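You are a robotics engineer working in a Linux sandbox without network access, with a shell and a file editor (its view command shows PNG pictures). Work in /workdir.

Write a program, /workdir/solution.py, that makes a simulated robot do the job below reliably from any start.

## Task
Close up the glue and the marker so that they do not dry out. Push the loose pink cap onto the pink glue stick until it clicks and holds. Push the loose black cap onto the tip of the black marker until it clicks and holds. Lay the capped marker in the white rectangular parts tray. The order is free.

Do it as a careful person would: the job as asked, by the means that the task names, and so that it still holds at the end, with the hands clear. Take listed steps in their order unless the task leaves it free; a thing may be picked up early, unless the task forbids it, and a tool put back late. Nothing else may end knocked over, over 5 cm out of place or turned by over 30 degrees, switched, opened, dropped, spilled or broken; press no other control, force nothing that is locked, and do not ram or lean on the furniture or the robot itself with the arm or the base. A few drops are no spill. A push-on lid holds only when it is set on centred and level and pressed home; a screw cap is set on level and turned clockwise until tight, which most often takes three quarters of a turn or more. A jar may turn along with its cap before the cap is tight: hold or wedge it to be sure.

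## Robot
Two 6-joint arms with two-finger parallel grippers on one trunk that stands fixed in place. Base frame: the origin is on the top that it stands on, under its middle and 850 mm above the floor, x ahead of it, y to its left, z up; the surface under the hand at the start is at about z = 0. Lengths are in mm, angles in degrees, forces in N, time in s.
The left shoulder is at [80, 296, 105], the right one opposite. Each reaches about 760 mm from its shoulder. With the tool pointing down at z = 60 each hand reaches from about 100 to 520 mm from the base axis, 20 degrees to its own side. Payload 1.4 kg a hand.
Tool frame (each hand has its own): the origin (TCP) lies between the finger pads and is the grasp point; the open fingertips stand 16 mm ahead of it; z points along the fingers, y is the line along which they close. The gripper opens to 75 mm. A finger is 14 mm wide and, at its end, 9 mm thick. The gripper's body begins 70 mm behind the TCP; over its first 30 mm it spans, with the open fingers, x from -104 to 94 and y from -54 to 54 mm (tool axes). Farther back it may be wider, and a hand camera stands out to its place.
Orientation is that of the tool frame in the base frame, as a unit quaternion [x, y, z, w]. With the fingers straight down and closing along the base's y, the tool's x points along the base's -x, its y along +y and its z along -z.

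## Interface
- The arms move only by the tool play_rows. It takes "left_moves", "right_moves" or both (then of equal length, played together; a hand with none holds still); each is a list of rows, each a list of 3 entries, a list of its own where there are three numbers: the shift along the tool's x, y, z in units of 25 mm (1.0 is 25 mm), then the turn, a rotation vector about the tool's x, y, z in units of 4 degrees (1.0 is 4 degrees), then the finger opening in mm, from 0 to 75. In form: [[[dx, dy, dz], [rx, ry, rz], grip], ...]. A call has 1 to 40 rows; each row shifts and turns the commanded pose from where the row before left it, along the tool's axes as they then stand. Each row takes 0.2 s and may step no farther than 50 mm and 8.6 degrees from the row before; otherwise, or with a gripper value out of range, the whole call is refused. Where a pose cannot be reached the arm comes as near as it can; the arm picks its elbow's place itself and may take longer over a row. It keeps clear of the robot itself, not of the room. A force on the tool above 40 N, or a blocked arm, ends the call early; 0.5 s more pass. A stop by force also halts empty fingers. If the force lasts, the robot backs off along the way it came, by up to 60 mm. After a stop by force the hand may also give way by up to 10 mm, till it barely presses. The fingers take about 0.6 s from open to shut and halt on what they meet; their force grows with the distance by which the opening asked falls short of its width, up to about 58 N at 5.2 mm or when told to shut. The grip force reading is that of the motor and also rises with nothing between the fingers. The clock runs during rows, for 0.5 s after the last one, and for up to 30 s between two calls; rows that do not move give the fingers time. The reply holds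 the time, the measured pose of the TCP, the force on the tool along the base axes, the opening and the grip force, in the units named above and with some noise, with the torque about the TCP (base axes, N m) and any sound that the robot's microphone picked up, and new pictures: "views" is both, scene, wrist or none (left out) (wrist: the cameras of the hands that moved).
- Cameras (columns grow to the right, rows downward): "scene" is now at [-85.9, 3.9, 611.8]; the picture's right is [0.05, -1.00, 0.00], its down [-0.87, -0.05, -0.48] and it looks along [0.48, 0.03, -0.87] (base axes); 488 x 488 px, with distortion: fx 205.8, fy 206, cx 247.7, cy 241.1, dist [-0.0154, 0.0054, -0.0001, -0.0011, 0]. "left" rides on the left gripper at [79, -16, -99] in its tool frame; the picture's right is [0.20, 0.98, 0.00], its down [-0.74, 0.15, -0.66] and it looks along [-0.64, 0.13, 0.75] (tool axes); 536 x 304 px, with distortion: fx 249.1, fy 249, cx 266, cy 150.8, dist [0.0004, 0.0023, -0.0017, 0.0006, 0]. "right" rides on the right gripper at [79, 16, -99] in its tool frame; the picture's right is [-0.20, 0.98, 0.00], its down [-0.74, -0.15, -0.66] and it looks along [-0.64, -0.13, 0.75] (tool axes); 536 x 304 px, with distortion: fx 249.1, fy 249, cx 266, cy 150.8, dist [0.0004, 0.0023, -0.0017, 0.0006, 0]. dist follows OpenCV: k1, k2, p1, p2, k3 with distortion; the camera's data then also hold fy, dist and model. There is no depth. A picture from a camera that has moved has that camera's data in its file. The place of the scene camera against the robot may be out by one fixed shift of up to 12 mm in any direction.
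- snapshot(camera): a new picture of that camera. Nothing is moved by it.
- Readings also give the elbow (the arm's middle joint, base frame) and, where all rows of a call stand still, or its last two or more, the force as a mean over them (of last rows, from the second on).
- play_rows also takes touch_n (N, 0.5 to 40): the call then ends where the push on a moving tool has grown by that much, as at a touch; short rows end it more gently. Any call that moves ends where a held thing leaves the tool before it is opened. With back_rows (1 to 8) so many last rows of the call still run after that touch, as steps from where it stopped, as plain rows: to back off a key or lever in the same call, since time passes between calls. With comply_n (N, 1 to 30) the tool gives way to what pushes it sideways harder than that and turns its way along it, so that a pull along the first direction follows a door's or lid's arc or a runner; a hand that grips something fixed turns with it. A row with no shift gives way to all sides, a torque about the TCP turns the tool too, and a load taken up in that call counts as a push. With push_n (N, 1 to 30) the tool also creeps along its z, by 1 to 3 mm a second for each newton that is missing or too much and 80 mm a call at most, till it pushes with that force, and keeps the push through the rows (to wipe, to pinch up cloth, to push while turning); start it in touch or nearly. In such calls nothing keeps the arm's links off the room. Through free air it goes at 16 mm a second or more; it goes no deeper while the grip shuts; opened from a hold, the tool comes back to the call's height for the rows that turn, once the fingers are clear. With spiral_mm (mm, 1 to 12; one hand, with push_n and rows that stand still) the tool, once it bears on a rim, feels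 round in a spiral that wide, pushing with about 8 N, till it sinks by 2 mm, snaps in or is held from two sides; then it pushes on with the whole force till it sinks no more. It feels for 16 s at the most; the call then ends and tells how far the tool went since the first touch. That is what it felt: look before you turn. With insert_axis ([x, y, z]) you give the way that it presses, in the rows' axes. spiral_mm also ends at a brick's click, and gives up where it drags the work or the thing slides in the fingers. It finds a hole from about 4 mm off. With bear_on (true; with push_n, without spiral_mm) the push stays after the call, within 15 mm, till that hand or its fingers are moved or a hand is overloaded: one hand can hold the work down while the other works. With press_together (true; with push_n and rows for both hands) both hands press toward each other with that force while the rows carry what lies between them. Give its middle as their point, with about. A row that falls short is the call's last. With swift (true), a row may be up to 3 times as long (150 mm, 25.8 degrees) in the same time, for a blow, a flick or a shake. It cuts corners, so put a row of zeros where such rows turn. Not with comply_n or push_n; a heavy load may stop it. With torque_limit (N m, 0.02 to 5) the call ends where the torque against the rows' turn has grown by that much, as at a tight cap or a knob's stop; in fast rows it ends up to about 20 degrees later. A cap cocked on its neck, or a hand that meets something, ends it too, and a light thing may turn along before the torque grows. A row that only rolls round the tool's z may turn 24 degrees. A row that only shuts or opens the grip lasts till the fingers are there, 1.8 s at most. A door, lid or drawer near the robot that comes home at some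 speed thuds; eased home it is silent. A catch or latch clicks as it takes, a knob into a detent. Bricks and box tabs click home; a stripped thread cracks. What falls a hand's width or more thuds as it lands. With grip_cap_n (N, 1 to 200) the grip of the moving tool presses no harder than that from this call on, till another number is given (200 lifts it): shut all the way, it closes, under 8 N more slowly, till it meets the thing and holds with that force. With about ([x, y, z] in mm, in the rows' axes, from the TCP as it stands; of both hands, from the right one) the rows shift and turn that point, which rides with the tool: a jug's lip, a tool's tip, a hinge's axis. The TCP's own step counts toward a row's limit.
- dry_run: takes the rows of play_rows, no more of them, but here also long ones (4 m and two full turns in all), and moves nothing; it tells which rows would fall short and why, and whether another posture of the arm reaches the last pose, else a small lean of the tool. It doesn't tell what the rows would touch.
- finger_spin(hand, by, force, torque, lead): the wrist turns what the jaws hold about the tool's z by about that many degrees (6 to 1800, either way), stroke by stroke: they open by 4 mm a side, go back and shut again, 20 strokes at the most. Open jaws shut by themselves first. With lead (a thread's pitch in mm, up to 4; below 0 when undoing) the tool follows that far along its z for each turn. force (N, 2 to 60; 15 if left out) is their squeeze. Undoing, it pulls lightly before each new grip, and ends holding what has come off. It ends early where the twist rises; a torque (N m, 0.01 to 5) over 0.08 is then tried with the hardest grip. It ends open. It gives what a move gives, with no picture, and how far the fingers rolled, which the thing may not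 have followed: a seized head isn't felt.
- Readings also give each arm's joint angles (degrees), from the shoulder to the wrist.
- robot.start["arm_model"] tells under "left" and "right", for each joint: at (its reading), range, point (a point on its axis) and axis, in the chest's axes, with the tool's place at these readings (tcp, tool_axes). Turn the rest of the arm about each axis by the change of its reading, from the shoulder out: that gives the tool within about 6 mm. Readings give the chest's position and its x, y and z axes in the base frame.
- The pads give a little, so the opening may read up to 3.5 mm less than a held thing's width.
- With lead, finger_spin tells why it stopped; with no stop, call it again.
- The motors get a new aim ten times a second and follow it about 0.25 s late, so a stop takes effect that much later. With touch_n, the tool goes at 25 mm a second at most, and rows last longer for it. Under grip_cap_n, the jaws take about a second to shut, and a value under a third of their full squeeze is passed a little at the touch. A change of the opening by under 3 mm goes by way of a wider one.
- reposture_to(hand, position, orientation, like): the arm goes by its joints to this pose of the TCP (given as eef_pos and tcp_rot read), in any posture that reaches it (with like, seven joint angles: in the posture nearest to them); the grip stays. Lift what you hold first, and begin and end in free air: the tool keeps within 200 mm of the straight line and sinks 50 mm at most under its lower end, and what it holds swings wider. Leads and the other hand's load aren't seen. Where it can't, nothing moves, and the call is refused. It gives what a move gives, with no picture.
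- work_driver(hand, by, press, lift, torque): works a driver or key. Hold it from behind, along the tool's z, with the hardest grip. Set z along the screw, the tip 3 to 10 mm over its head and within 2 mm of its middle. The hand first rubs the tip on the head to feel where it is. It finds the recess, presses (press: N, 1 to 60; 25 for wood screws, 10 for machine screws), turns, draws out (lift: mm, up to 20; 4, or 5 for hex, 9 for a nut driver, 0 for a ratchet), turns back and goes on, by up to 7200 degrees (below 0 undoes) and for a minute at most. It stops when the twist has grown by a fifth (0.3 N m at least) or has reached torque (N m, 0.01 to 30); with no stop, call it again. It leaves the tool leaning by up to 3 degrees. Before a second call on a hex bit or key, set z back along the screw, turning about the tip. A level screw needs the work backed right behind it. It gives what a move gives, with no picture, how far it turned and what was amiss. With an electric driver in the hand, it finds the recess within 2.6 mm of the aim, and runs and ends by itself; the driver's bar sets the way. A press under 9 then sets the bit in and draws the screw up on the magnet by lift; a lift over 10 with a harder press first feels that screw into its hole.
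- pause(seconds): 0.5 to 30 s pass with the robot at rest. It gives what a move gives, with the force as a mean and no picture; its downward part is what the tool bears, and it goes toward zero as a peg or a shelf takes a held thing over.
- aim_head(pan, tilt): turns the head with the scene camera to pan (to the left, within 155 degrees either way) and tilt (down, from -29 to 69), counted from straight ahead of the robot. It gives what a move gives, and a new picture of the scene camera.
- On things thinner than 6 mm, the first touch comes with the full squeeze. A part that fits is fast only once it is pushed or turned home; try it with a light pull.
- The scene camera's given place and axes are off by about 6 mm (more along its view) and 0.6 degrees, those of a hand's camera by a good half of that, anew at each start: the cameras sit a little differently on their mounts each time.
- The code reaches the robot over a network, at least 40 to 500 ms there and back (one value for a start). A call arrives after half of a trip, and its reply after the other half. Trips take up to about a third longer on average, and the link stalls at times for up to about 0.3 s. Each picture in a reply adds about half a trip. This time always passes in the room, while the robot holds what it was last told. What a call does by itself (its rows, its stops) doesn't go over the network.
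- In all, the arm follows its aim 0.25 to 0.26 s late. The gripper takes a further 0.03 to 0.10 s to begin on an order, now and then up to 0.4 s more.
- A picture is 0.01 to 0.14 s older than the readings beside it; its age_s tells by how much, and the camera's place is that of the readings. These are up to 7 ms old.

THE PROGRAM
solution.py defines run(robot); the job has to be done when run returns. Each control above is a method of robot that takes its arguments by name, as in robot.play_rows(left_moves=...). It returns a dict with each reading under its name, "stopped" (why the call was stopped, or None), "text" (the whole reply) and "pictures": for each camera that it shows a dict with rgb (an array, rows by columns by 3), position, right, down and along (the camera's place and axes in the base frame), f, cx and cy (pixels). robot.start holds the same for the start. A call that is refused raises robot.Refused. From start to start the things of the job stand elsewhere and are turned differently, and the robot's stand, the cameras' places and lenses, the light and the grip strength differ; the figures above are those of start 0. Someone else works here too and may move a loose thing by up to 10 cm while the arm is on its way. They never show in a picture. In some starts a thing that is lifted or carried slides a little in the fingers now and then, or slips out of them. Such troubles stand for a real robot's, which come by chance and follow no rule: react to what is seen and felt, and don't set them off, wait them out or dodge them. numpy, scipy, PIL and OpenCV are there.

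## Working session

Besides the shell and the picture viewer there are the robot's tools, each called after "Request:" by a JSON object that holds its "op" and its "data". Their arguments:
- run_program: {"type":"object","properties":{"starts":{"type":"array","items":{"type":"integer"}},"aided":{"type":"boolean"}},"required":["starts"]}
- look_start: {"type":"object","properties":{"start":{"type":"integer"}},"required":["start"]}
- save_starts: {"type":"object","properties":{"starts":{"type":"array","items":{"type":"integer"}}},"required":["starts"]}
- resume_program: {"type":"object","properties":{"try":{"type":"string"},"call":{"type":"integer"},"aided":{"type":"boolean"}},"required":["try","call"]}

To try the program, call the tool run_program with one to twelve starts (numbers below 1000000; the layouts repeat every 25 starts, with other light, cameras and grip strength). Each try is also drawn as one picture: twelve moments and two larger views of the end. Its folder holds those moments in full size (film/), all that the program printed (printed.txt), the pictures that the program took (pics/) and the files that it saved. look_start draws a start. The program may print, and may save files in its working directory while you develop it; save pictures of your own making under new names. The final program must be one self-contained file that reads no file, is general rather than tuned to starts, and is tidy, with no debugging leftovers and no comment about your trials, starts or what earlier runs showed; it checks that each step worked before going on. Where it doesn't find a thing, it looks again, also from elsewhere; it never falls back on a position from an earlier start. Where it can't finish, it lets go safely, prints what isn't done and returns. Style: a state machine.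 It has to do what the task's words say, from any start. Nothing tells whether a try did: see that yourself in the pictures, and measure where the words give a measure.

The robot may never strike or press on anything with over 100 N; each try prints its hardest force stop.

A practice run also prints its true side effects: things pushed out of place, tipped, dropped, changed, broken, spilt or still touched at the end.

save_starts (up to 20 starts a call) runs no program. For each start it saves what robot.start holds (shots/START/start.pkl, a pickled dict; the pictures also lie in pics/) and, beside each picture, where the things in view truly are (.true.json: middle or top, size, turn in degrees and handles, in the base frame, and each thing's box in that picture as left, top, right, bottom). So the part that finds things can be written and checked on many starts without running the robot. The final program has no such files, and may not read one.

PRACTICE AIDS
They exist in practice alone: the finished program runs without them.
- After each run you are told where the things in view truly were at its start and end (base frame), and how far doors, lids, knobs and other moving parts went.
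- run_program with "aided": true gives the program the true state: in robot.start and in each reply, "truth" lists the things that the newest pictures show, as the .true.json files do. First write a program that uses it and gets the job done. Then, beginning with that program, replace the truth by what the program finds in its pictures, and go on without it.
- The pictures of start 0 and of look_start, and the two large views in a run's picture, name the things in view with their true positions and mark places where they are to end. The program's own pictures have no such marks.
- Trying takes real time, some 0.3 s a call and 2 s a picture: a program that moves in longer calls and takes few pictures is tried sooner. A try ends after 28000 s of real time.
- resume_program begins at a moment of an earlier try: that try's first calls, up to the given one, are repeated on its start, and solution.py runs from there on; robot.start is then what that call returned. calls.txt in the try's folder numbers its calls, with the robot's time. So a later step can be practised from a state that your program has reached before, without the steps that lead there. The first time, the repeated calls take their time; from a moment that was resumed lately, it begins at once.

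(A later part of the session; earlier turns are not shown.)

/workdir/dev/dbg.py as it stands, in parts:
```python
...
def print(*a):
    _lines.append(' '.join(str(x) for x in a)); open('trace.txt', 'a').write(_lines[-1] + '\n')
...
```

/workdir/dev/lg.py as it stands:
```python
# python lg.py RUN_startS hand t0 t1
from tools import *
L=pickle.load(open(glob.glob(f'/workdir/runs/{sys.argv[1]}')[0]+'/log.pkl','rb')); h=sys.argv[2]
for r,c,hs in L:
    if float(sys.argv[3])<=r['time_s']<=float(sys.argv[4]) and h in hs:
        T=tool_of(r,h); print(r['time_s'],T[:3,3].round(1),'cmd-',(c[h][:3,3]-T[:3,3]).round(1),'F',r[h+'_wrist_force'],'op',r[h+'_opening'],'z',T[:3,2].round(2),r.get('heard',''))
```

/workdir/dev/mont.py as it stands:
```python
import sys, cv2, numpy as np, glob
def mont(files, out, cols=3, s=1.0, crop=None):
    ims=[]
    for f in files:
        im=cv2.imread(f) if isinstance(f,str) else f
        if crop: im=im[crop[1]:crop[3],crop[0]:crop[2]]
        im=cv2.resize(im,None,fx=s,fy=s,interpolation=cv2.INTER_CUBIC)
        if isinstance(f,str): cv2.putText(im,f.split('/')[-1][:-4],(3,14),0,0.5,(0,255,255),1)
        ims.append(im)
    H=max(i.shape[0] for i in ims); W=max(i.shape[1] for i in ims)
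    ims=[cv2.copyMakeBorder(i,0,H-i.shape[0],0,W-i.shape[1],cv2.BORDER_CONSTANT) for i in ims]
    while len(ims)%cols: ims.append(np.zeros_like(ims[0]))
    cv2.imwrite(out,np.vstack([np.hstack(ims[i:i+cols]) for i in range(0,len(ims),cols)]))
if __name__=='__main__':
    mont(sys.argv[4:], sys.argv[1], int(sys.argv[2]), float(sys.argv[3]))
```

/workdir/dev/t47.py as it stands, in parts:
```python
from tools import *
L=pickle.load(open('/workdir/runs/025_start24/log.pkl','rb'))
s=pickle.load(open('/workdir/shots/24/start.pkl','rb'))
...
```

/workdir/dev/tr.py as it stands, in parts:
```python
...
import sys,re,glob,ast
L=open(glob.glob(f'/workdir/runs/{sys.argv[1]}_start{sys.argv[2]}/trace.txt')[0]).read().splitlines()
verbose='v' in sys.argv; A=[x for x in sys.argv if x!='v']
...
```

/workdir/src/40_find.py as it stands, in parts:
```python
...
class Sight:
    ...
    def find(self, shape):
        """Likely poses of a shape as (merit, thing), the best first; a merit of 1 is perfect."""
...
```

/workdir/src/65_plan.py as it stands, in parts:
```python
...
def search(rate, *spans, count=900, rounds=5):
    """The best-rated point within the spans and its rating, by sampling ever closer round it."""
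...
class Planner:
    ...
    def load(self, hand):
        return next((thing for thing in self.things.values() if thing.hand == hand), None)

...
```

```bash
cd /workdir/dev; for s in 72 73; do python tr.py 029 $s | cut -c1-330; done; python lg.py 029_start78 left 118 142; python lg.py 029_start78 right 140 260;  python lg.py 029_start77 left 60 175
```

```text
PREPARE <s pc0.91(254,-132) bc0.83(299,189) gs0.72(174,-93) mk0.59(268,129 ax0.0,1.0)> <s> | plan 0.93 mk l s94 | plan 1.0 bc r s30
PICK #3 | plan 1.0 bc r s29
PICK #7
MEET | plan 0.66 [([403.,-27.,85.]),([299.,-53.,124.])] [31,93] #10 SLIDE_ON #26 PRESS | ! 174.6 [snap] #27
LAY | plan 0.86 [520. 162. 28.] | spare 0.0 #46 | plan 0.86 pc r s21
PICK #51
MEET | plan 1.0 [([121.,8.,140.]),([168.,-96.,164.])] [25] | ! 300.9 row 8 (right hand): the held thing left the tool; the commanded pose is  | !! a move ended early (row 8 (right hand): the held thing left the tool; the com RECOVER | !! pc is not in the right hand RECOVER <s CM0.69(535,168 ax-0.7,0.7)> <s> <s> <s> <l> <r> | !! 
EXAMINE | hollow 61 37 1.76 #61 | plan -9.81 pc r s147 | plan -9.81 pc l s147 | anyhow 0.39 pc l s-142 | anyhow -0.01 pc r s-169
PICK #66
SET_DOWN | plan 0.68 [261. 126. 27.] tilt 111.0 s-143 RECOVER <s pc0.74(243,128)>
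EXAMINE | hollow 76 37 1.16 | hollow 78 0.0 0.83 #78 | plan 0.68 pc r s-49
PICK #82
SET_DOWN | plan 0.94 [274. 62. 34.] tilt 21.0 s-57 | !! pc is not in the right hand RECOVER <s pc0.91(332,43)>
EXAMINE | hollow 92 37 1.08 | hollow 94 0.0 0.85 #94 | plan 0.28 pc r s-44 | plan 0.28 pc l s-44 | anyhow 0.26 pc l s-84 | anyhow 0.25 pc r s-82
PICK #99
SET_DOWN | plan 0.72 [219. 138. 18.] tilt 91.0 s-84 RECOVER <s pc0.94(202,129)>
EXAMINE | hollow 109 37 1.22 | hollow 111 0.0 0.87 #111 | plan 0.68 pc r s-49
PICK #115
SET_DOWN | plan 0.99 [271. 71. 34.] tilt 17.0 s-52 RECOVER <s pc0.99(256,68)>
EXAMINE | hollow 125 37 0.88 #125 | plan 1.0 pc r s26
PICK #129
MEET | plan 0.99 [([ 79.,-4.,150.]),([174.,-98.,163.])] [29] #131 SLIDE_ON #139 PRESS | ! 1001.5 [snap] #140 RECOVER <s CG0.81(176,-93)> | end DONE t1024

PREPARE <s bc0.99(305,198) pc0.98(257,-133) mk0.78(273,135 ax-0.0,1.0) gs0.73(324,-121)> | plan 0.93 mk l s94 | plan 1.0 bc r s30
PICK | !! mk is not where it was expected #6 RECOVER <s mk0.77(272,66 ax-0.0,1.0)> | plan 0.85 mk l s93 | plan 1.0 bc r s29
PICK #10 | plan 1.0 bc r s30
PICK #15
MEET | plan 0.82 [([324.,41.,89.]),([267.,-21.,171.])] [33,93] | ! 121.3 row 26 (left hand): the held thing left the tool; the commanded pose is  | !! a move ended early (row 26 (left hand): the held thing left the tool; the com RECOVER | !! mk is not in the left hand RECOVER <s mk0.61(433,16 ax-0.8,-0.5)> <s> <s> <s> <l> <r> | 
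PICK #19
SET_DOWN | plan 0.94 [252. 67. 20.] tilt 91.0 s116 RECOVER <s mk0.86(267,67 ax-0.8,0.5)> <s> <s> <s> <l mk0.93(284,44 ax-0.9,0.5)> <r gs0.83(327,-146)> | plan 0.94 mk l s93
PICK #24
MEET | plan 0.8 [([236.,-9.,91.]),([153.,-4.,172.])] [33,94] #39 SLIDE_ON #44 PRESS | ! 453.6 [snap] #45
LAY | plan 0.94 [511. 116. 29.] | spare 8.5 #48 | plan 1.0 pc r s26
PICK #54
MEET | plan 1.0 [([ 218.,-101.,144.]),([ 325.,-148.,163.])] [30] #56 SLIDE_ON #61 PRESS | ! 595.6 [snap] #62 RECOVER <s CM0.92(531,102 ax-0.7,0.7) CG0.78(327,-121)> | end DONE t611
118.7 [261.2  -6.8  88.5] cmd- [-17.6  -4.   28.4] F [10.5, 0.8, -7.3] op 14.5 z [-0.44 -0.62 -0.65] snap
120.3 [262.7  -5.4  86.7] cmd- [-4.1 -0.   4.9] F [6.4, -1.3, -2.6] op 14.5 z [-0.43 -0.61 -0.66] 
140.4 [313.8  34.2 184.3] cmd- [0. 0. 0.] F [2.3, -0.7, 1.4] op 0.0 z [ 0.05 -0.43 -0.9 ] thud, thud
173.6 [ 132.6 -500.1  240.5] cmd- [-2.6  0.1 -0.5] F [1.3, 0.7, 1.4] op 40.6 z [ 0.22 -0.6  -0.77] 
198.3 [ 230.3 -160.6  195.1] cmd- [-0.3  0.6 -0.1] F [-1.1, -1.3, -1.4] op 40.6 z [ 0.24  0.2  -0.95] 
242.5 [249.8 -67.6 130. ] cmd- [ 0.4  0.9 -0.7] F [-1.5, -1.0, -0.2] op 37.4 z [ 0.09  0.02 -1.  ] 
246.2 [262.4 -65.3 101.3] cmd- [0. 0. 0.] F [-1.0, 0.7, 2.0] op 37.4 z [ 0.04  0.02 -1.  ] 
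247.2 [254.2 -65.3 126.5] cmd- [-4.  -1.4  2.8] F [0.9, -0.1, -2.0] op 40.3 z [ 0.09  0.02 -1.  ] 
251.3 [ 222.2 -328.5  189.1] cmd- [-2.2 -1.5  0.9] F [0.9, 0.9, 1.3] op 40.3 z [ 0.57 -0.1  -0.81] 
93.7 [282.7 271.  279.6] cmd- [0. 0. 0.] F [0.3, 0.2, 2.2] op 0.0 z [ 0.67 -0.11 -0.74] thud, thud
96.0 [219.1 329.2 190.4] cmd- [ 0.9  0.8 -0.4] F [1.1, -1.0, 2.1] op 40.0 z [ 0.56  0.1  -0.82] 
127.0 [380.2 298.6 124.9] cmd- [ 0.8 -2.1  0.3] F [-2.3, 1.4, -2.1] op 38.1 z [ 0.17  0.   -0.99] 
130.7 [424.3 298.1  54.9] cmd- [-6.5  0.1 -3.2] F [-0.8, -2.2, 6.0] op 38.0 z [ 0.21 -0.   -0.98] 
131.8 [424.6 299.5  52.6] cmd- [-15.3   0.6  -4.9] F [-0.5, -5.0, 11.9] op 37.9 z [ 0.22  0.01 -0.98] 
132.8 [424.1 299.9  52.3] cmd- [-23.7   0.5  -5.9] F [-0.2, -6.6, 11.9] op 37.8 z [ 0.21  0.   -0.98] 
133.8 [431.2 299.3  54.1] cmd- [-5.2 -1.3 -0.9] F [-3.6, -0.8, 0.4] op 37.8 z [ 0.2   0.   -0.98] 
136.1 [414.5 302.1  21.4] cmd- [-0.  -1.1 -0.4] F [-4.6, -1.6, 0.1] op 38.1 z [ 0.13  0.01 -0.99] 
137.2 [419.3 302.3  21. ] cmd- [ 1.6 -0.9  0.1] F [2.7, -0.9, 1.0] op 38.1 z [ 0.14  0.01 -0.99] 
138.3 [422.2 303.2  21.6] cmd- [ 0.3 -1.8 -0. ] F [2.7, -1.4, 0.7] op 38.1 z [ 0.15  0.01 -0.99] 
140.3 [419.3 302.1  21.9] cmd- [ 0.2 -2.2  1.3] F [4.6, -1.8, -0.2] op 38.1 z [ 0.15  0.01 -0.99] 
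141.3 [419.2 301.8  22.7] cmd- [ 0.2 -2.3  1.7] F [0.0, 0.0, -2.3] op 38.1 z [ 0.15  0.   -0.99] 
143.3 [419.3 301.9  22.6] cmd- [ 0.1 -2.4 -0.2] F [2.5, -0.4, -0.2] op 38.1 z [ 0.15  0.   -0.99] 
144.3 [418.9 301.6  21.1] cmd- [ 0.5 -2.1 -0.7] F [0.9, -0.6, 0.6] op 38.1 z [ 0.15  0.   -0.99] 
145.9 [419.1 301.1  20.7] cmd- [ 0.3 -1.6 -0.3] F [-2.9, -1.0, 1.0] op 14.5 z [ 0.15  0.   -0.99] 
148.2 [383.9 297.  123.9] cmd- [-2.9 -0.5  1.3] F [-1.8, 0.2, -2.1] op 14.5 z [ 0.16  0.01 -0.99] 
157.6 [264.5 205.5  57.5] cmd- [ 1.1 -0.7  2.2] F [3.4, -0.8, 0.6] op 14.5 z [ 0.12 -0.03 -0.99] 
158.8 [270.7 203.6  48.4] cmd- [ 0.5 -1.   0.8] F [-0.7, 0.6, 0.7] op 14.5 z [ 0.13 -0.04 -0.99] 
159.8 [269.8 204.   41.4] cmd- [ 1.4 -1.4 -0.2] F [-0.2, 0.0, 0.7] op 14.5 z [ 0.13 -0.04 -0.99] 
160.8 [270.9 204.5  38.6] cmd- [ 0.3 -1.9  0.6] F [0.0, -0.6, 1.8] op 14.5 z [ 0.13 -0.04 -0.99] 
161.8 [270.2 204.7  37.2] cmd- [ 1.  -2.1  0. ] F [-0.5, -0.6, 1.5] op 14.5 z [ 0.13 -0.04 -0.99] 
162.9 [271.2 204.5  35. ] cmd- [-0.  -1.9  0.2] F [-0.8, 0.5, 1.2] op 14.5 z [ 0.13 -0.04 -0.99] 
163.9 [270.5 204.4  32.6] cmd- [ 0.7 -1.8  0.6] F [-1.1, 1.8, 0.5] op 14.5 z [ 0.13 -0.04 -0.99] 
164.9 [271.1 204.   31.1] cmd- [ 0.1 -1.4  0.1] F [0.9, -0.1, 1.1] op 14.5 z [ 0.13 -0.04 -0.99] 
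166.0 [270.7 204.1  28.8] cmd- [ 0.5 -1.5  0.4] F [-0.4, -0.2, 1.5] op 14.5 z [ 0.13 -0.04 -0.99] 
167.0 [270.4 203.9  27.6] cmd- [ 0.8 -1.3 -0.4] F [-1.2, -0.1, 3.8] op 14.5 z [ 0.13 -0.04 -0.99] 
168.0 [270.3 204.5  25.9] cmd- [ 0.9 -1.9 -0.7] F [-0.5, 0.2, 4.4] op 14.5 z [ 0.13 -0.04 -0.99] 
169.1 [270.4 205.   23.7] cmd- [ 0.8 -2.4 -0.5] F [-1.7, -0.7, 4.8] op 14.5 z [ 0.13 -0.04 -0.99] 
170.1 [270.3 205.   22.3] cmd- [ 0.9 -2.4 -1.1] F [-0.6, -0.2, 4.1] op 14.5 z [ 0.13 -0.04 -0.99] 
171.1 [270.4 205.1  20.6] cmd- [ 0.8 -2.5 -1.4] F [-0.7, -1.1, 9.7] op 14.5 z [ 0.13 -0.04 -0.99] 
172.2 [270.1 204.7  20.3] cmd- [ 1.1 -2.1 -3.1] F [-1.1, 0.3, 13.7] op 14.5 z [ 0.12 -0.04 -0.99] 
173.2 [270.  205.3  19.8] cmd- [ 1.2 -2.7 -4.6] F [-2.2, 0.4, 21.7] op 14.5 z [ 0.13 -0.04 -0.99] 
174.2 [269.9 204.5  20.3] cmd- [ 1.3 -1.9 -3.1] F [-2.5, 1.1, 16.5] op 14.5 z [ 0.12 -0.04 -0.99] 
```

View /workdir/runs/029_start78/film.png

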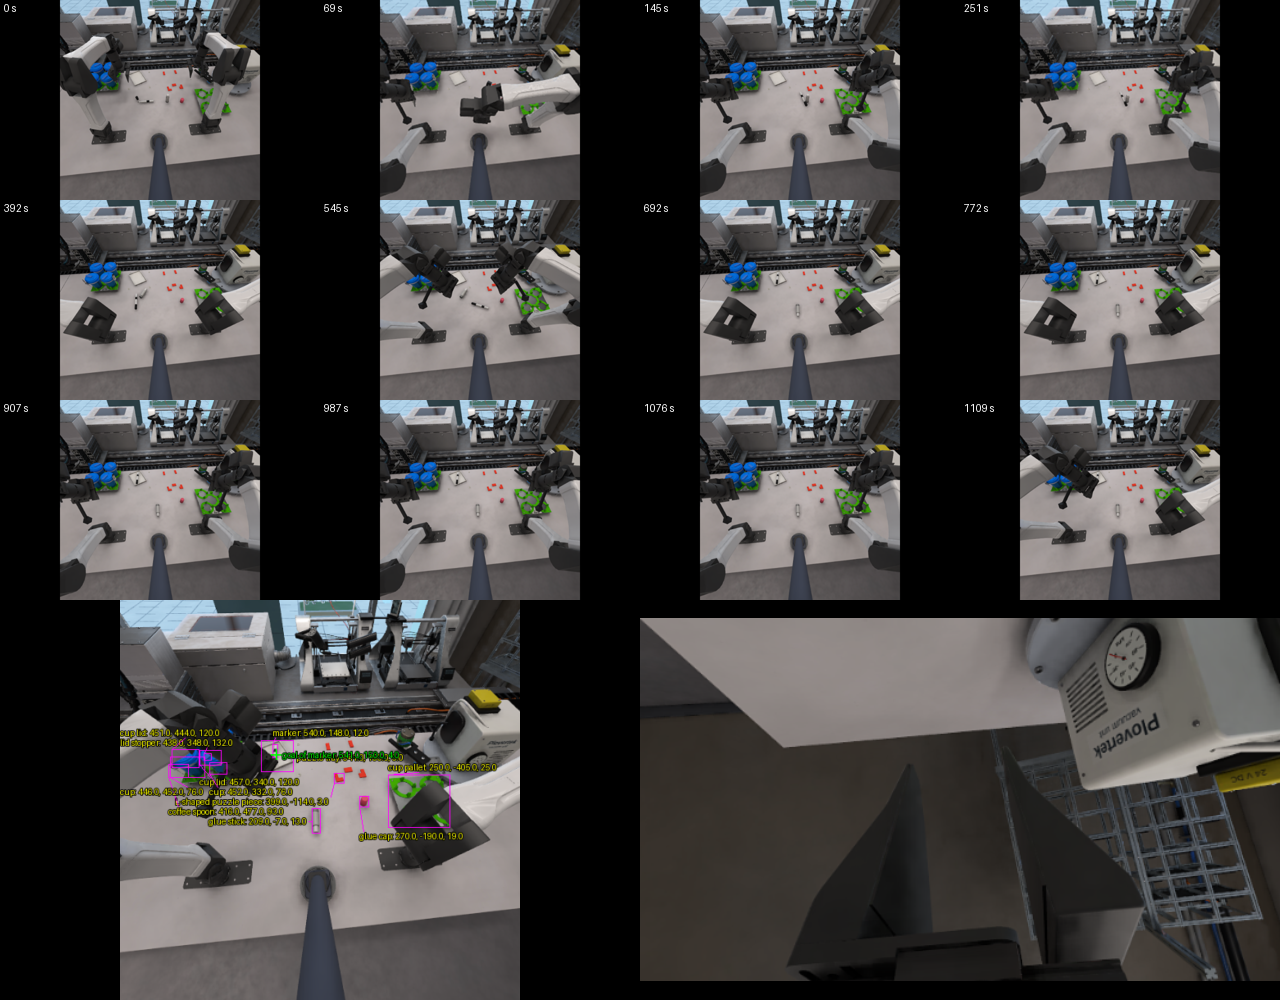

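```bash
cd /workdir/dev; ls ../runs/029_start78/pics | grep scene.png | tr '\n' ' '; cat ../src/40_find.py; sed -n 1,134p ../src/20_shapes.py
```

```text
000_scene.png 009_scene.png 112_scene.png 113_scene.png 117_scene.png 121_scene.png 133_scene.png 134_scene.png 138_scene.png 142_scene.png 157_scene.png 158_scene.png 161_scene.png 165_scene.png 204_scene.png 205_scene.png 208_scene.png 211_scene.png 282_scene.png 283_scene.png 286_scene.png 289_scene.png 294_scene.png 295_scene.png 298_scene.png 301_scene.png 306_scene.png 307_scene.png 310_scene.png 313_scene.png 318_scene.png 319_scene.png 322_scene.png 325_scene.png 330_scene.png 331_scene.png 334_scene.png 337_scene.png 342_scene.png 343_scene.png 346_scene.png # ---------------------------------------------------------------- finding things on the table

CELL = 3.0
GROUND = np.stack(np.meshgrid(np.arange(-60, 700, CELL), np.arange(-480, 540, CELL), [8.0],
                              indexing="ij"), -1)[:, :, 0]
COLOUR = {PLAIN: (1.0, 1.0, 1.0), DARK: (0.2, 0.2, 0.2), PINK: (1.22, 0.47, 0.6)}


def unlike(seen, expected):
    """From 0 to 1, how much two colours differ; both are relative to the table's."""
    red, green, blue = np.moveaxis(seen - expected, -1, 0)
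    return np.minimum(np.sqrt(((red + green + blue) / 1.2) ** 2 + ((red - green) / 0.7) ** 2
                              + ((blue - green) / 0.28) ** 2), 1.0)


class Sight:
    """A picture of the table, searched for things. hidden marks the pixels that show the robot."""

    def __init__(self, view, hidden):
        self.view, self.eye, self.hidden = view, view.pose[:3, 3], hidden.astype(np.float32)
        pixels = view.project(GROUND)
        self.open = self.shows(pixels)
        plan = sample(view.even, pixels)
        table = self.open & (plan.mean(2) > 0.6) & (np.ptp(plan, axis=2) < 0.2)
        weight = table[..., None].astype(np.float32)
        self.level = ((cv2.blur(plan * weight, (61, 61)) + 0.02)
                      / (cv2.blur(weight, (61, 61))[..., None] + 0.02))
        self.plan = plan / self.level

    def shows(self, pixels):
        return self.view.inside(pixels) & (sample(self.hidden, pixels) < 0.5)

    def find(self, shape):
        """Likely poses of a shape as (merit, thing), the best first; a merit of 1 is perfect."""
        if shape is TRAY:
            return self._find_tray()
        start, end, _, look = max((s for s in shape.sections if s[3] != PLAIN),
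                                  key=lambda s: (s[3] == PINK, s[1] - s[0]))
        key = (start + end) / 2
        found = []
        for cell in self._blobs(look):
            for upright in (True, False):
                height = key if upright else shape.radius
                ray = GROUND[cell] - self.eye
                place = self.eye + ray * (height - self.eye[2]) / ray[2]
                best = np.zeros(3)
                for shifts, yaws in (((-4, 0, 4), range(0, 360, 8)), (range(-4, 5, 2), (-3, 0, 3))):
                    yaws = [0] if upright else yaws
                    trials = best + list(itertools.product(shifts, shifts, yaws))
                    axes = np.tile(Z, (len(trials), 1)) if upright else heading(trials[:, 2])
                    feet = place + trials * (1, 1, 0) - key * axes
                    merit = self._merit(shape, feet, axes, self.level[cell])
                    i = merit.argmax()
                    best = trials[i]
                found.append((merit[i], Thing(shape, axis_frame(axes[i], feet[i]))))
        return sorted(found, key=lambda entry: -entry[0])

    def _blobs(self, look):
        """Cells at the middle of small dark or pink patches."""
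        red, green, blue = np.moveaxis(self.plan, -1, 0)
        if look == PINK:
            mark = np.minimum(red - green, 4 * (blue - green)).clip(0, 1)
        else:
            mark = (1 - self.plan.max(2)).clip(0, 1)
        near = cv2.GaussianBlur(mark, (0, 0), 1.8)
        far = cv2.GaussianBlur(mark, (0, 0), 7)
        peak = (near - far) * self.open * (far < 0.4)
        cells = np.argwhere((peak >= cv2.dilate(peak, np.ones((5, 5)))) & (peak > 0.1))
        return sorted(map(tuple, cells), key=lambda cell: far[cell] - peak[cell])[:30]

    def _merit(self, shape, feet, axes, level):
        """How well the colours on and round the shape fit, for each foot and axis."""
        ray = unit(self.eye - feet - shape.length / 2 * axes)
        front = unit(across(ray, axes))
        side = np.cross(axes, front)
        on, expected, leeway, weights, beside = [], [], [], [], []
        for start, end, radius, look in shape.sections:
            count = int((end - start) / 8) + 1
            for height in start + (np.arange(count) + 0.5) * (end - start) / count:
                centre = feet + height * axes
                beside += [centre + sign * (radius + 6) * side for sign in (1, -1)]
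                for angle in np.radians((-45, 0, 45) if radius > 5 else (0,)):
                    normal = front * np.cos(angle) + side * np.sin(angle)
                    shade = np.interp(normal[:, 2], (-1, 0, 1), (0.3, 0.68, 1.1))
                    on.append(centre + radius * normal)
                    expected.append(times(shade, np.array(COLOUR[look])))
                    leeway.append(1.4 if look == PINK else 1.0)
                    weights.append(count ** -0.5)
        onward, facing = unit(across(axes, ray)), np.abs(dot(axes, ray))
        for height, sign, section in ((0, -1, 0), (shape.length, 1, -1)):
            reach = sign * (6 + facing * shape.sections[section][2])
            beyond = feet + height * axes + times(reach, onward)
            beside += [beyond - 4 * side, beyond + 4 * side]
        on, beside = (sample(self.view.even, self.view.project(p)) / level for p in (on, beside))
        expected, leeway, weights = np.array(expected), np.array(leeway)[:, None], np.array(weights)
        expected = times((on.sum(-1) / expected.sum(-1)).clip(1 / leeway, leeway), expected)
        gain = weights @ (unlike(on, 1.0) - unlike(on, expected))
        return gain / (weights @ unlike(expected, 1.0)) - (unlike(beside, 0.97) ** 2).mean(0)

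    def _find_tray(self):
        """The tray shows as a thin dark rectangle round a light floor."""
        grey = self.plan.mean(2)
        lines = cv2.morphologyEx(grey, cv2.MORPH_BLACKHAT, np.ones((5, 5))).clip(0, 0.12) / 0.12
        lines *= self.open
        floor = np.interp(grey, (0.8, 1.0), (0, 1)) * (np.ptp(self.plan, axis=2) < 0.2)
        cells = (np.indices((67, 67, 1)).transpose(1, 2, 3, 0)[:, :, 0] - (33, 33, 0)) * CELL
        rim, found = (Tray.OUTER + Tray.INNER) / 2, []
        for yaw in range(0, 180, 3):
            local = (cells @ about(Z, yaw))[..., :2]
            walls = [np.exp(-0.5 * ((sign * local[..., way] - rim[way]) / 2.5) ** 2)
                     * (np.abs(local[..., 1 - way]) < rim[1 - way])
                     for way in (0, 1) for sign in (1, -1)]
            inside = 1.0 * (np.abs(local) < rim - 8).all(-1)
            merit = np.mean([np.sqrt(cv2.filter2D(lines, -1, wall / wall.sum()).clip(0))
                             for wall in walls], axis=0) ** 1.5
            merit *= cv2.filter2D(floor, -1, inside / inside.sum())
            cell = np.unravel_index(merit.argmax(), merit.shape)
            found.append((merit[cell], Thing(TRAY, frame(about(Z, yaw), GROUND[cell] * (1, 1, 0)))))
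        return sorted(found, key=lambda entry: -entry[0])


# ---------------------------------------------------------------- the things

# How a surface looks: white or grey, dark, pink, or lighter than what lies beside it.
PLAIN, DARK, PINK, LIGHT = range(4)


class Shape:
    """A round solid: a stack of (start, end, radius, look) along its own z.

    A cap's z runs from its mouth to its closed end, a body's from its foot to its tip.
    """

    def __init__(self, name, *sections):
        self.name = name
        self.sections = sections
        self.length = max(s[1] for s in sections)
        self.radius = max(s[2] for s in sections)

    def outline(self, eye, spacing=2.0):
        """Points, tangents, outward directions and looks of the edges seen from eye."""
        reach, facing = np.hypot(*eye[:2]), np.arctan2(eye[1], eye[0])
        parts = []

        def add(angle, radius, height, out, look):
            angle, height = np.broadcast_arrays(angle, height)
            radial = np.column_stack([np.cos(angle), np.sin(angle), 0 * angle])
            points = radial * radius + np.outer(height, Z)
            if out == 0:
                tangent, outward = np.tile(Z, (len(angle), 1)), radial
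            else:
                tangent, outward = np.cross(Z, radial), np.tile(Z * out, (len(angle), 1))
            parts.append((points, tangent, outward, np.full(len(angle), look)))

        for i, (start, end, radius, look) in enumerate(self.sections):
            half = np.arccos(min(radius / reach, 1.0))
            if end - start > 2.5:
                heights = np.linspace(start + 1, end - 1, max(2, int((end - start) / spacing)))
                for sign in (1, -1):
                    add(facing + sign * half, radius, heights, 0, look)
            for height, out in ((start, -1), (end, 1)):
                beside = self.sections[i + out] if 0 <= i + out < len(self.sections) else None
                arc = np.linspace(-0.85, 0.85, int(4 + 2.6 * radius / spacing))
                if beside is None or beside[2] < radius - 0.6:
                    face_seen = (eye[2] - height) * out > 0
                    if face_seen:
                        add(facing + np.pi + arc * (np.pi - half), radius, height, out, look)
                    if look == PLAIN or not face_seen:
                        add(facing + arc * half, radius, height, out, look)
                elif look != PLAIN and beside[3] != look:
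                    add(facing + arc * half, radius, height, out, look)
        return [np.concatenate(column) for column in zip(*parts)]

    def hides(self, eye, points, grow=0.0):
        """Which of the points the solid hides from eye."""
        ray = eye - points
        a = (ray[:, :2] ** 2).sum(1) + 1e-9
        b = (ray[:, :2] * points[:, :2]).sum(1)
        rise = np.where(np.abs(ray[:, 2]) < 1e-6, 1e-6, ray[:, 2])
        hidden = np.zeros(len(points), bool)
        for start, end, radius, _ in self.sections:
            gap = b * b - a * ((points[:, :2] ** 2).sum(1) - (radius + grow) ** 2)
            root = np.sqrt(np.maximum(gap, 0))
            low, high = np.sort([(start - grow - points[:, 2]) / rise,
                                 (end + grow - points[:, 2]) / rise], axis=0)
            enter = np.maximum(np.maximum((-b - root) / a, low), 0)
            hidden |= (gap > 0) & (enter < np.minimum((-b + root) / a, high))
        return hidden

    def distance(self, points):
        """How far the points are from the solid."""
        radial = np.hypot(points[..., 0], points[..., 1])
        gaps = []
        for start, end, radius, _ in self.sections:
            a, b = radial - radius, np.abs(points[..., 2] - (start + end) / 2) - (end - start) / 2
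            gaps.append(np.hypot(a.clip(0), b.clip(0)) + np.maximum(a, b).clip(None, 0))
        return np.min(gaps, axis=0)

    def surface(self):
        """A coarse set of points on the solid."""
        return np.array([heading(angle) * radius + height * Z
                         for start, end, radius, _ in self.sections
                         for height in np.linspace(start, end, int((end - start) / 12) + 2)
                         for angle in range(0, 360, 60)])


class Tray:
    """A flat open box, with its x along its length and its origin under its middle."""

    name, length = "tray", 12.0
    OUTER, INNER, FLOOR = np.array([75.0, 55.0]), np.array([71.0, 51.0]), 4.0

    def outline(self, eye):
        """The edges of the rim's top, and of the floor where a wall shows its inner face."""
        parts = []
        for way, sign in itertools.product((0, 1), (1, -1)):
            side, along, half = sign * np.eye(3)[way], np.eye(3)[1 - way], self.INNER[way]
            edges = [(half, self.length, -1), (self.OUTER[way], self.length, 1)]
            if eye @ side < half - 20:
                edges.append((half, self.FLOOR, 1))
            steps = np.arange(10 - self.INNER[1 - way], self.INNER[1 - way] - 9, 5)
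            parts += [(side * reach + along * step + height * Z, along, side * out, LIGHT)
                      for reach, height, out in edges for step in steps]
        return [np.array(column) for column in zip(*parts)]

    def hides(self, _eye, points, _grow=0.0):
        return np.zeros(len(points), bool)

    def distance(self, points):
        beyond = np.abs(points) - (*self.OUTER, self.length)
        return norm(beyond.clip(0)) + beyond.max(-1).clip(None, 0)

    def surface(self):
        return self.outline(Z)[0]

    @classmethod
    def spare(cls, thing):
        """The least gap between the walls and a thing that lies in the tray's frame."""
        along = np.abs(thing.axis[..., :2])
        extent = thing.shape.length / 2 * along + thing.shape.radius * along[..., ::-1]
        return (cls.INNER - np.abs(thing.middle[..., :2]) - extent).min(-1)


GLUE = Shape("glue stick", (0, 13.4, 12.7, DARK), (13.4, 64.8, 12.5, PLAIN),
             (64.8, 87.6, 8.9, PLAIN))
GLUE_CAP = Shape("pink cap", (0, 37, 12.35, PINK))
CLOSED_GLUE = Shape("capped glue stick", GLUE.sections[0], (13.4, 66.5, 12.5, PLAIN),
                    (66.5, 103.5, 12.35, PINK))
MARKER = Shape("marker", (0, 30.2, 7.7, PLAIN), (30.2, 50.1, 7.8, DARK), (50.1, 93, 7.7, PLAIN),
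               (93, 108.2, 4.1, PLAIN), (108.2, 116.8, 1.8, DARK))
MARKER_CAP = Shape("black cap", (0, 35, 7.6, DARK))
CLOSED_MARKER = Shape("capped marker", *MARKER.sections[:3], (93, 128, 7.6, DARK))
TRAY = Tray()
```

```bash
cd /workdir/dev; python - <<'E'
import cv2, numpy as np
d='/workdir/runs/029_start78/pics/'
ims=[]
for n in ('009','112','133','157','282'):
    im=cv2.imread(d+n+'_scene.png')[170:300,180:310]
    ims.append(cv2.resize(im,None,fx=2.4,fy=2.4,interpolation=cv2.INTER_CUBIC))
cv2.imwrite('/tmp/a.png',np.hstack(ims))
E
cat tools.py | head -60; cat sim.py; sed -n 1,214p ../src/30_vision.py | grep -n "def \|class "
```

```text
import sys, glob, pickle, json, time
sys.path.insert(0, '/workdir/dev')
from mont import mont
src = ''.join(open(f).read() for f in sorted(glob.glob('/workdir/src/*.py')))
exec(compile(src, 'sol', 'exec'))
np.set_printoptions(precision=2, suppress=True, linewidth=170)
def tool_of(r, h): return frame(Rotation.from_quat(r[h+'_tcp_rot']).as_matrix(), r[h+'_eef_pos'])
def mkview(r, h, mount=None): return View(r['pictures'][h], h, tool_of(r, h), mount, r[h+'_opening'])
def truth(r, name):
    for th in r.get('truth', []):
        if th['name'] == name: return th
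def drawfit(F, v, s=3, size=None, gamma=0.8):
    view = F.views[v]; allp = []
    for (vv, t), (points, edges, normals, w) in F.found.items():
        if vv != v or not len(points): continue
        px = view.project(carry(F.placed[t].pose, points), F._eye(F.tools, v))
        good = (np.abs(((px-edges)*normals).sum(1)) < 1.1) & (w > .2)
        allp += list(zip(px, good))
    P = np.array([a[0] for a in allp]) if allp else np.array([[268, 152.]])
    c = (P.min(0)+P.max(0))/2 if size != (536,304) else np.array([268,152.])
    wh = np.array(size if size else np.ptp(P, axis=0)+30).astype(int)
    o = np.round(c-wh/2).astype(int)
    im = cv2.copyMakeBorder((255*(view.rgb[..., ::-1]/255)**gamma).astype(np.uint8), 300, 300, 300, 300, 0)[o[1]+300:o[1]+300+wh[1], o[0]+300:o[0]+300+wh[0]]
    im = cv2.resize(im, None, fx=s, fy=s, interpolation=cv2.INTER_CUBIC)
    for p, g in allp:
        cv2.circle(im, tuple(int(round(a)) for a in (p-o+.5)*s-.5), 1, (0, 255, 0) if g else (255, 0, 0), -1)
    return im
SHAPES={s.name:s for s in (GLUE,GLUE_CAP,MARKER,MARKER_CAP,CLOSED_GLUE,CLOSED_MARKER,TRAY)}
def loadfit(f):
    d=pickle.load(open(f,'rb'))
    mk=lambda l:[Thing(SHAPES[n],p,h) for n,p,h in l]
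    d['views']=[View(v,v['hand'],v['tool'],v['mount'],v['opening']) for v in d['views']]
    for k in ('things','out','others'): d[k]=mk(d[k])
    return d
def refit(d,**k): return Fit(d['views'],d['things'],k.get('doubt',d['doubt']),d['errors'],d['others'])
def zoom(view,centre,size,s=6,lo=None,hi=None):
    im=cv2.getRectSubPix(view.rgb,tuple(size),tuple(map(float,centre)))[...,::-1]
    lo=np.percentile(im,2) if lo is None else lo; hi=np.percentile(im,99.8) if hi is None else hi
    return cv2.resize(((im-lo)/(hi-lo)*255).clip(0,255).astype(np.uint8),None,fx=s,fy=s,interpolation=cv2.INTER_CUBIC)
from tools import *
class FakeRobot:
    def __init__(s,start): s.start=start
NAMES={GLUE:'glue stick',GLUE_CAP:'glue cap',MARKER:'marker',MARKER_CAP:'marker cap',TRAY:'puzzle tray'}
def setpose(rig,h,T,op=None):
    rig.reply=dict(rig.reply); rig.reply[h+'_eef_pos']=T[:3,3]; rig.reply[h+'_tcp_rot']=Rotation.from_matrix(T[:3,:3]).as_quat(); rig.command[h]=T
    if op is not None: rig.reply[h+'_opening']=op
def world(k):
    s=pickle.load(open(f'/workdir/shots/{k}/start.pkl','rb')); rig=Rig(FakeRobot(s))
    for h in HANDS: rig.mounts[h]=mkview(s,h).mount
    T={x['name']:x for x in json.load(open(f'/workdir/shots/{k}/pics/000_scene.true.json'))['things']}
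    m=np.array(T['marker']['centre']); things={MARKER:lying(MARKER,m,90.)}
    things[MARKER_CAP]=Thing(MARKER_CAP,offset((m+(30,62,0))*(1,1,0))); things[GLUE_CAP]=Thing(GLUE_CAP,offset((m+(-20,-269,0))*(1,1,0)))
    things[GLUE]=Thing(GLUE,offset(np.array(T['glue stick']['centre'])*(1,1,0)))
    P=Planner(rig,things,Clutter()); v=View(s['pictures']['scene'])
    arms=[P.arm(h,rig.tool(h)) for h in HANDS]
    hid=np.any([v.covered(a,LINK+15)|v.covered(b,14) for a,b in arms],axis=0)|v.covered(STAND,18)
    S=Sight(v,hid); things[TRAY]=S.find(TRAY)[0][1]; P.clutter.update(S,things.values())
    return rig,things,P,S,T
15:def finger_corners(opening, side):
21:class View:
24:    def __init__(self, picture, hand=None, tool=None, mount=None, opening=None):
42:    def _table_colour(self):
49:    def project(self, points, pose=None):
60:    def inside(self, pixels, margin=3):
63:    def normals(self, points, tangents, outward, pose=None):
71:    def covered(self, points, radius):
80:def sample(image, pixels):
89:def find_edges(view, pixels, normals, looks, reach):
114:def match_outline(view, pixels, normals, looks, reach, swing=0.0, zoom=0.0):
132:    def spread(limit, step):
136:    def window(image, pixel):
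160:def refine(misfit, x, sigma, weights, tolerance, expected=0.0):
171:def calibrate_mount(views):
190:    def mount(x):
206:        def misfit(x):
```

View /tmp/a.png

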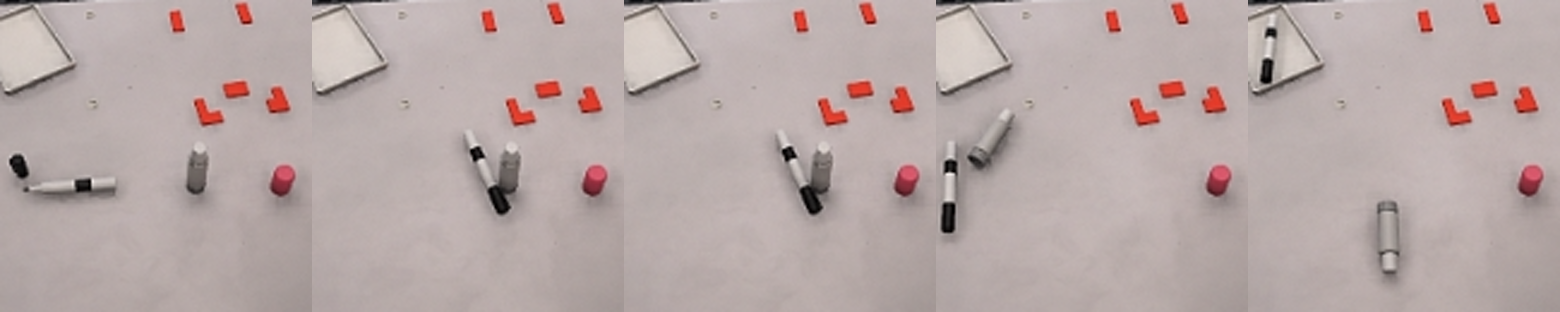

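```bash
cd /workdir/dev; cat mkdrop.py; cat drop.py; cat > t52.py <<'E'
from tools import *
import os, re
n=0; tot=0
for d in sorted(glob.glob('/workdir/runs/02*_start*')):
    if not os.path.exists(d+'/log.pkl'): continue
    L=pickle.load(open(d+'/log.pkl','rb')); tr=open(d+'/trace.txt').read() if os.path.exists(d+'/trace.txt') else ''
    tot+=1
    for i,(r,c,hs) in enumerate(L):
        if r['stopped'] and 'left the tool' in r['stopped']:
            h='left' if '(left' in r['stopped'] else 'right'
            k=tr.find('! %s '%r['time_s']); after=tr[k:k+3000]
            m=re.search(r'the ([a-z ]+) is not in the',after); name=m.group(1) if m else '?'
            f=re.search(r"\('%s', ([0-9.]+), \[([-0-9.]+), ([-0-9.]+)"%name,after)
            st=re.findall(r'\n([A-Z_]+)\n',tr[:k]); p=np.array(r[h+'_eef_pos']); q=np.array(L[i-1][0][h+'_eef_pos'])
            print(d[-11:],r['time_s'],st[-1] if st else '',r['stopped'][11:18],name,'from',q.round(),'at',p.round(),'found',f and f.groups(), f and round(float(np.hypot(float(f.group(2))-p[0],float(f.group(3))-p[1]))))
print(tot)
E
python t52.py
```

```text
import pickle,sys
EV={}
for a in sys.argv[1:]:
    k,e=a.split(':'); EV[tuple(pickle.load(open(f'/workdir/shots/{k}/start.pkl','rb'))['left_eef_pos'])]=e
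open('drop.py','w').write('''
EV = %r
DROPS = []
_jinit = Job.__init__
def _jnew(self, robot):
    _jinit(self, robot); DROPS.extend(EV.get(tuple(robot.start['left_eef_pos']), '')); print('events', DROPS)
Job.__init__ = _jnew
def _drop(S, hand, goal):
    S.travel(hand, between(S.rig.command[hand], goal, 0.7))
    print('forced drop', S.rig.tool(hand)[:3, 3].round())
    S.rig.set_grip(hand, 60); S.check_load(hand)
_meet = Skills.meet
def _dropping(self, closure, poses):
    for key, shape in (('b', MARKER_CAP), ('p', GLUE_CAP), ('m', MARKER)):
        if key in DROPS and shape in closure[:2]:
            DROPS.remove(key); hand = self.things[shape].hand; _drop(self, hand, poses[hand])
    return _meet(self, closure, poses)
Skills.meet = _dropping
_lay = Skills.lay_in_tray
def _laydrop(self, hand, pose):
    if 'c' in DROPS:
        DROPS.remove('c'); _drop(self, hand, pose @ LOOK)
    return _lay(self, hand, pose)
Skills.lay_in_tray = _laydrop
_choose = Job.choose
def _topple(self):
    if 't' in DROPS:
        DROPS.remove('t'); S = self.skills; foot = self.things[GLUE].point(0); S.rig.grip['right'] = 20
        pose = frame(attitude(0, 10), foot + (-12, -60, 78)); S.travel('right', pose)
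        S.rig.move('right', shifted(pose, 75 * Y), step=8); S.rig.move('right', shifted(pose, (0, 60, 70))); print('forced topple')
        return State.RECOVER
    return _choose(self)
Job.choose = _topple
LIMIT[0] = 1200
''' % EV)

EV = {(399.7, 297.0, 119.3): 'b'}
DROPS = []
_jinit = Job.__init__
def _jnew(self, robot):
    _jinit(self, robot); DROPS.extend(EV.get(tuple(robot.start['left_eef_pos']), '')); print('events', DROPS)
Job.__init__ = _jnew
def _drop(S, hand, goal):
    S.travel(hand, between(S.rig.command[hand], goal, 0.7))
    print('forced drop', S.rig.tool(hand)[:3, 3].round())
    S.rig.set_grip(hand, 60); S.check_load(hand)
_meet = Skills.meet
def _dropping(self, closure, poses):
    for key, shape in (('b', MARKER_CAP), ('p', GLUE_CAP), ('m', MARKER)):
        if key in DROPS and shape in closure[:2]:
            DROPS.remove(key); hand = self.things[shape].hand; _drop(self, hand, poses[hand])
    return _meet(self, closure, poses)
Skills.meet = _dropping
_lay = Skills.lay_in_tray
def _laydrop(self, hand, pose):
    if 'c' in DROPS:
        DROPS.remove('c'); _drop(self, hand, pose @ LOOK)
    return _lay(self, hand, pose)
Skills.lay_in_tray = _laydrop
_choose = Job.choose
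def _topple(self):
    if 't' in DROPS:
        DROPS.remove('t'); S = self.skills; foot = self.things[GLUE].point(0); S.rig.grip['right'] = 20
        pose = frame(attitude(0, 10), foot + (-12, -60, 78)); S.travel('right', pose)
        S.rig.move('right', shifted(pose, 75 * Y), step=8); S.rig.move('right', shifted(pose, (0, 60, 70))); print('forced topple')
        return State.RECOVER
    return _choose(self)
Job.choose = _topple
LIMIT[0] = 1200
023_start10 766.7 SET_DOWN row 1 ( pink cap from [295.  13.  36.] at [296.  18.  41.] found ('0.82', '272.0', '9.0') 26
023_start10 1666.7 GIVE_UP row 2 ( ? from [270.  37. 135.] at [272.  34. 137.] found None None
/023_start9 320.9 CHOOSE row 1 ( black cap from [160.  37. 154.] at [160.  37. 154.] found ('0.69', '157.0', '132.0') 95
/023_start9 358.9 RECOVER row 11  marker from [131. 501. 237.] at [227. 439. 223.] found None None
024_start17 80.7 CHOOSE row 10  marker from [220. 328. 189.] at [296. 243. 201.] found ('0.65', '329.0', '337.0') 100
025_start24 329.9 RECOVER row 15  marker from [230. 161. 194.] at [217. 331. 190.] found ('0.8', '309.0', '318.0') 93
026_start29 39.0 PICK row 3 ( marker from [220. 330. 190.] at [220. 331. 190.] found ('0.77', '281.0', '344.0') 63
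026_start29 88.0 PICK row 7 ( marker from [218. 331. 128.] at [221. 332. 181.] found ('0.68', '305.0', '335.0') 84
026_start32 238.7 CHOOSE row 4 ( capped marker from [488. 168. 126.] at [559. 167.  57.] found ('0.53', '542.0', '175.0') 18
027_start34 909.1 SET_DOWN row 18  marker from [219. 328. 189.] at [269. 219.  79.] found ('0.46', '331.0', '272.0') 81
027_start34 982.9 PICK row 2 ( black cap from [ 192. -142.  169.] at [ 192. -142.  169.] found ('0.9', '-8.0', '-149.0') 200
027_start38 41.0 PICK row 17  marker from [289. 190. 130.] at [220. 329. 190.] found ('0.69', '339.0', '306.0') 121
028_start47 45.4 PICK row 17  marker from [297. 183. 129.] at [219. 331. 189.] found ('0.78', '353.0', '311.0') 136
029_start72 300.9 CHOOSE row 8 ( pink cap from [ 229. -204.  126.] at [ 249. -172.  155.] found ('0.36', '164.0', '-222.0') 99
029_start73 121.3 CHOOSE row 26  marker from [218. 329. 190.] at [336.  68. 101.] found ('0.61', '433.0', '16.0') 110
029_start77 93.7 CHOOSE row 9 ( marker from [219. 330. 190.] at [283. 271. 280.] found ('0.58', '453.0', '298.0') 172
029_start78 140.4 LAY row 11  capped marker from [260.  -5.  89.] at [314.  34. 184.] found ('0.78', '292.0', '-55.0') 92
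68
```

```bash
cd /workdir/dev; cat ../src/50_arm.py | sed -n 1,117p; grep -n "def attitude" -A12 ../src/10_geometry.py; cat t50.py | head -40; ls ../shots | wc -l; grep -l "forced topple" ../runs/*/trace.txt
```

```text
# ---------------------------------------------------------------- arms

DOWN = np.diag([-1.0, 1.0, -1.0])
LINK = 55.0  # radius of the arm round its spine
STIFFNESS = np.array([300.0, 300.0, 300.0, 22.0, 12.0, 12.0])  # of the joints, N m per radian


def attitude(yaw, pitch=0.0, lean=0.0):
    """Fingers down, camera at the back as seen along yaw; pitch tips the fingers forward."""
    return about(Z, yaw) @ about(-Y, pitch) @ about(X, lean) @ DOWN


def spin(axis, radians):
    return Rotation.from_rotvec(np.outer(radians, axis))


def angle_about(axis, a, b):
    return np.arctan2(np.cross(a, b) @ axis, dot(a, b) - (a @ axis) * (b @ axis))


class Chain:
    """Kinematics of one arm: a base joint, three parallel joints, a tilt and a roll."""

    def __init__(self, model, chest):
        used = [i for i, (low, high) in enumerate(model["range"]) if high > low]
        self.zero = np.array(model["at"], float)[used]
        self.range = np.array(model["range"], float)[used]
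        self.points = np.array(model["point"], float)[used] + chest
        self.axes = unit(np.array(model["axis"], float)[used])
        u, _, vt = np.linalg.svd(np.array(model["tool_axes"], float).T)
        self.home = frame(u @ vt, np.array(model["tcp"]) + chest)
        self.base = self.points[0] * (1, 1, 0)
        self.crossing = self.points[4] - across(self.points[4] - self.points[5], self.axes[5])

    def _moves(self, angles):
        """How each link has moved from where the model shows it."""
        moves = [np.eye(4)]
        for point, axis, angle in zip(self.points, self.axes, np.transpose(angles - self.zero)):
            moves.append(moves[-1] @ pinned(about(axis, angle), point, point))
        return moves[1:]

    def pose(self, angles):
        return self._moves(angles)[-1] @ self.home

    def spine(self, angles):
        """Points along the middle of the base, the upper arm, the forearm and the wrist."""
        _, shoulder, elbow, wrist, tilt, _ = map(carry, self._moves(angles), self.points)
        centres = [a + share * (b - a) for a, b in ((shoulder, elbow), (elbow, wrist))
                   for share in (0.25, 0.5, 0.75, 1.0)]
        return np.stack([0 * shoulder + self.base + 50 * Z, shoulder] + centres + [tilt], -2)

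    def outreach(self, angles):
        """How far the wrist is out from the zone over the base where the arm loses its way."""
        moves = self._moves(angles)
        outward = moves[0][..., :3, :3] @ unit(across(self.crossing - self.base, Z))
        return dot(carry(moves[4], self.crossing) - self.base, outward) - 35

    def braced(self, pose, point, force):
        """The command under which the soft joints stay at pose and push with a force (N).

        The force and the point where it acts are given in the tool frame.
        """
        angles = self.solve(pose)[0][0]
        place, push = carry(pose, point), pose[:3, :3] @ force
        torques = [np.cross(move[:3, :3] @ axis, (place - carry(move, at)) / 1000) @ push
                   for move, axis, at in zip(self._moves(angles), self.axes, self.points)]
        strained = angles + np.degrees(torques / STIFFNESS)
        return pose @ inverse(self.pose(angles)) @ self.pose(strained)

    def solve(self, poses):
        """Joint angles for each pose, and the degrees left to the nearest joint limit."""
        move = np.reshape(poses, (-1, 4, 4)) @ inverse(self.home)
        base, shoulder, elbow, wrist, _, _ = self.points
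        up, side, _, _, tilt_axis, roll_axis = self.axes
        goal = carry(move, self.crossing)
        swing = angle_about(up, self.crossing - base, goal - base)
        goal = spin(up, -swing).apply(goal - base) + base
        rest = spin(up, -swing) * Rotation.from_matrix(move[:, :3, :3])
        pointing = rest.apply(roll_axis)
        sense = np.sign(np.cross(tilt_axis, roll_axis) @ side)
        tilt = sense * (np.arcsin((pointing @ side).clip(-1, 1)) - np.arcsin(roll_axis @ side))
        pitch = angle_about(side, spin(tilt_axis, tilt).apply(roll_axis), pointing)
        roll = angle_about(roll_axis, side,
                           (spin(tilt_axis, -tilt) * spin(side, -pitch) * rest).apply(side))
        span = goal - spin(side, pitch).apply(self.crossing - wrist) - shoulder
        upper, fore = elbow - shoulder, wrist - elbow
        cosine = (dot(span, span) - upper @ upper - fore @ fore) / (2 * norm(upper) * norm(fore))
        bent = angle_about(side, upper, fore)
        bend = np.sign(bent) * np.arccos(cosine.clip(-1, 1)) - bent
        lift = angle_about(side, upper + spin(side, bend).apply(fore), span)
        angles = self.zero + np.degrees([swing, lift, bend, pitch - lift - bend, tilt, roll]).T
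        middle = self.range.mean(1)
        angles = (angles - middle + 180) % 360 - 180 + middle
        room = np.minimum(angles - self.range[:, 0], self.range[:, 1] - angles).min(1)
        straight = np.degrees(np.arccos(cosine.clip(-1, 1))) - 60 * (cosine - 1).clip(0)
        return angles, np.min([room, straight - 15, self.outreach(angles) / 3], axis=0)


def hand_points(hand, opening):
    """Points on the outside of a hand, in its tool frame."""
    points = []
    for z in (17, 10, 2, -8, -20, -34, -48, -62):
        far = np.interp(z, (-62, -45, -20, 17), (-100, -60, -34, -8))
        thick = np.interp(z, (-50, -11, 17), (25, 9, 5))
        for x in np.linspace(7, far, int((7 - far) / 16) + 2):
            out = opening / 2 + thick * (1 if z > -12 else max(0.4, 1 + x / 100))
            points += [(x, s * y, z) for s in (1, -1) for y in (opening / 2, out)]
    points += itertools.product(np.linspace(-104, 12, 7), np.linspace(-54, 54, 7), [-66])
    points += itertools.product(np.linspace(-104, 12, 4), np.linspace(-54, 54, 4), [-95])
    for x, y, z in itertools.product((62, 79, 96), (-18, 0, 18), (-84, -118)):
        points.append((x, y - 16 * SIDE[hand], z))
    points += [(x, -16 * SIDE[hand], -122) for x in (0, 20, 40)]
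    for angle, z in itertools.product(range(0, 360, 45), (-125, -160, -195)):
        points.append(heading(angle) * 36 + (-44, 0, z))
    return np.array(points, float)


from sim import *
def hold(shape,h,sl,depth):
    g=GRIPS[shape]; end=about(Y,sl)@Z; ax=g.sense*end
    return Thing(shape,axis_frame(ax,depth*Z-g.station*ax,-Z),h)
def rep(P,rig,cl,tag):
    t0=time.time(); p=P.meeting(cl); cap,body=P.things[cl.cap],P.things[cl.body]
    op={cap.hand:2*cap.shape.radius,OTHER[cap.hand]:2*body.shape.radius if body.hand else 75}
    pair=Pair(rig,op); ps={h:p.pose[h][None] for h in HANDS}
    tgt=carry(p.pose[cap.hand],cap.point(0))
    st={cap.hand:(p.pose[cap.hand]@offset(-cap.axis*(STAND_OFF+body.shape.length-cl.seat)))[None],body.hand:ps[body.hand]}
    print(tag,'margin %.2f gap %.0f seated %.0f'%(p.margin,pair.clearance(ps)[0],pair.clearance(st)[0]),'elev',[round(float(unit(carry(p.pose[h],pair.eyes[h])-tgt)[2]),2) for h in HANDS],[ (p.pose[h][:3,3].round(),p.pose[h][:3,2].round(1)) for h in HANDS],'%.0fs'%(time.time()-t0),flush=True)
for k in map(int,sys.argv[1:]):
    rig,things,P,S,T=world(k); base=dict(things)
    for sl,ms in ((30,93),(50,93),(58,93),(66,93),(58,80),(58,102),(-44,93),(75,93),(90,93)):
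        things.update(base); things[MARKER_CAP]=hold(MARKER_CAP,'right',sl,12); things[MARKER]=hold(MARKER,'left',ms,11); rep(P,rig,MARKER_CLOSURE,f'{k} marker {sl} {ms}')
65
../runs/026_start30/trace.txt
```

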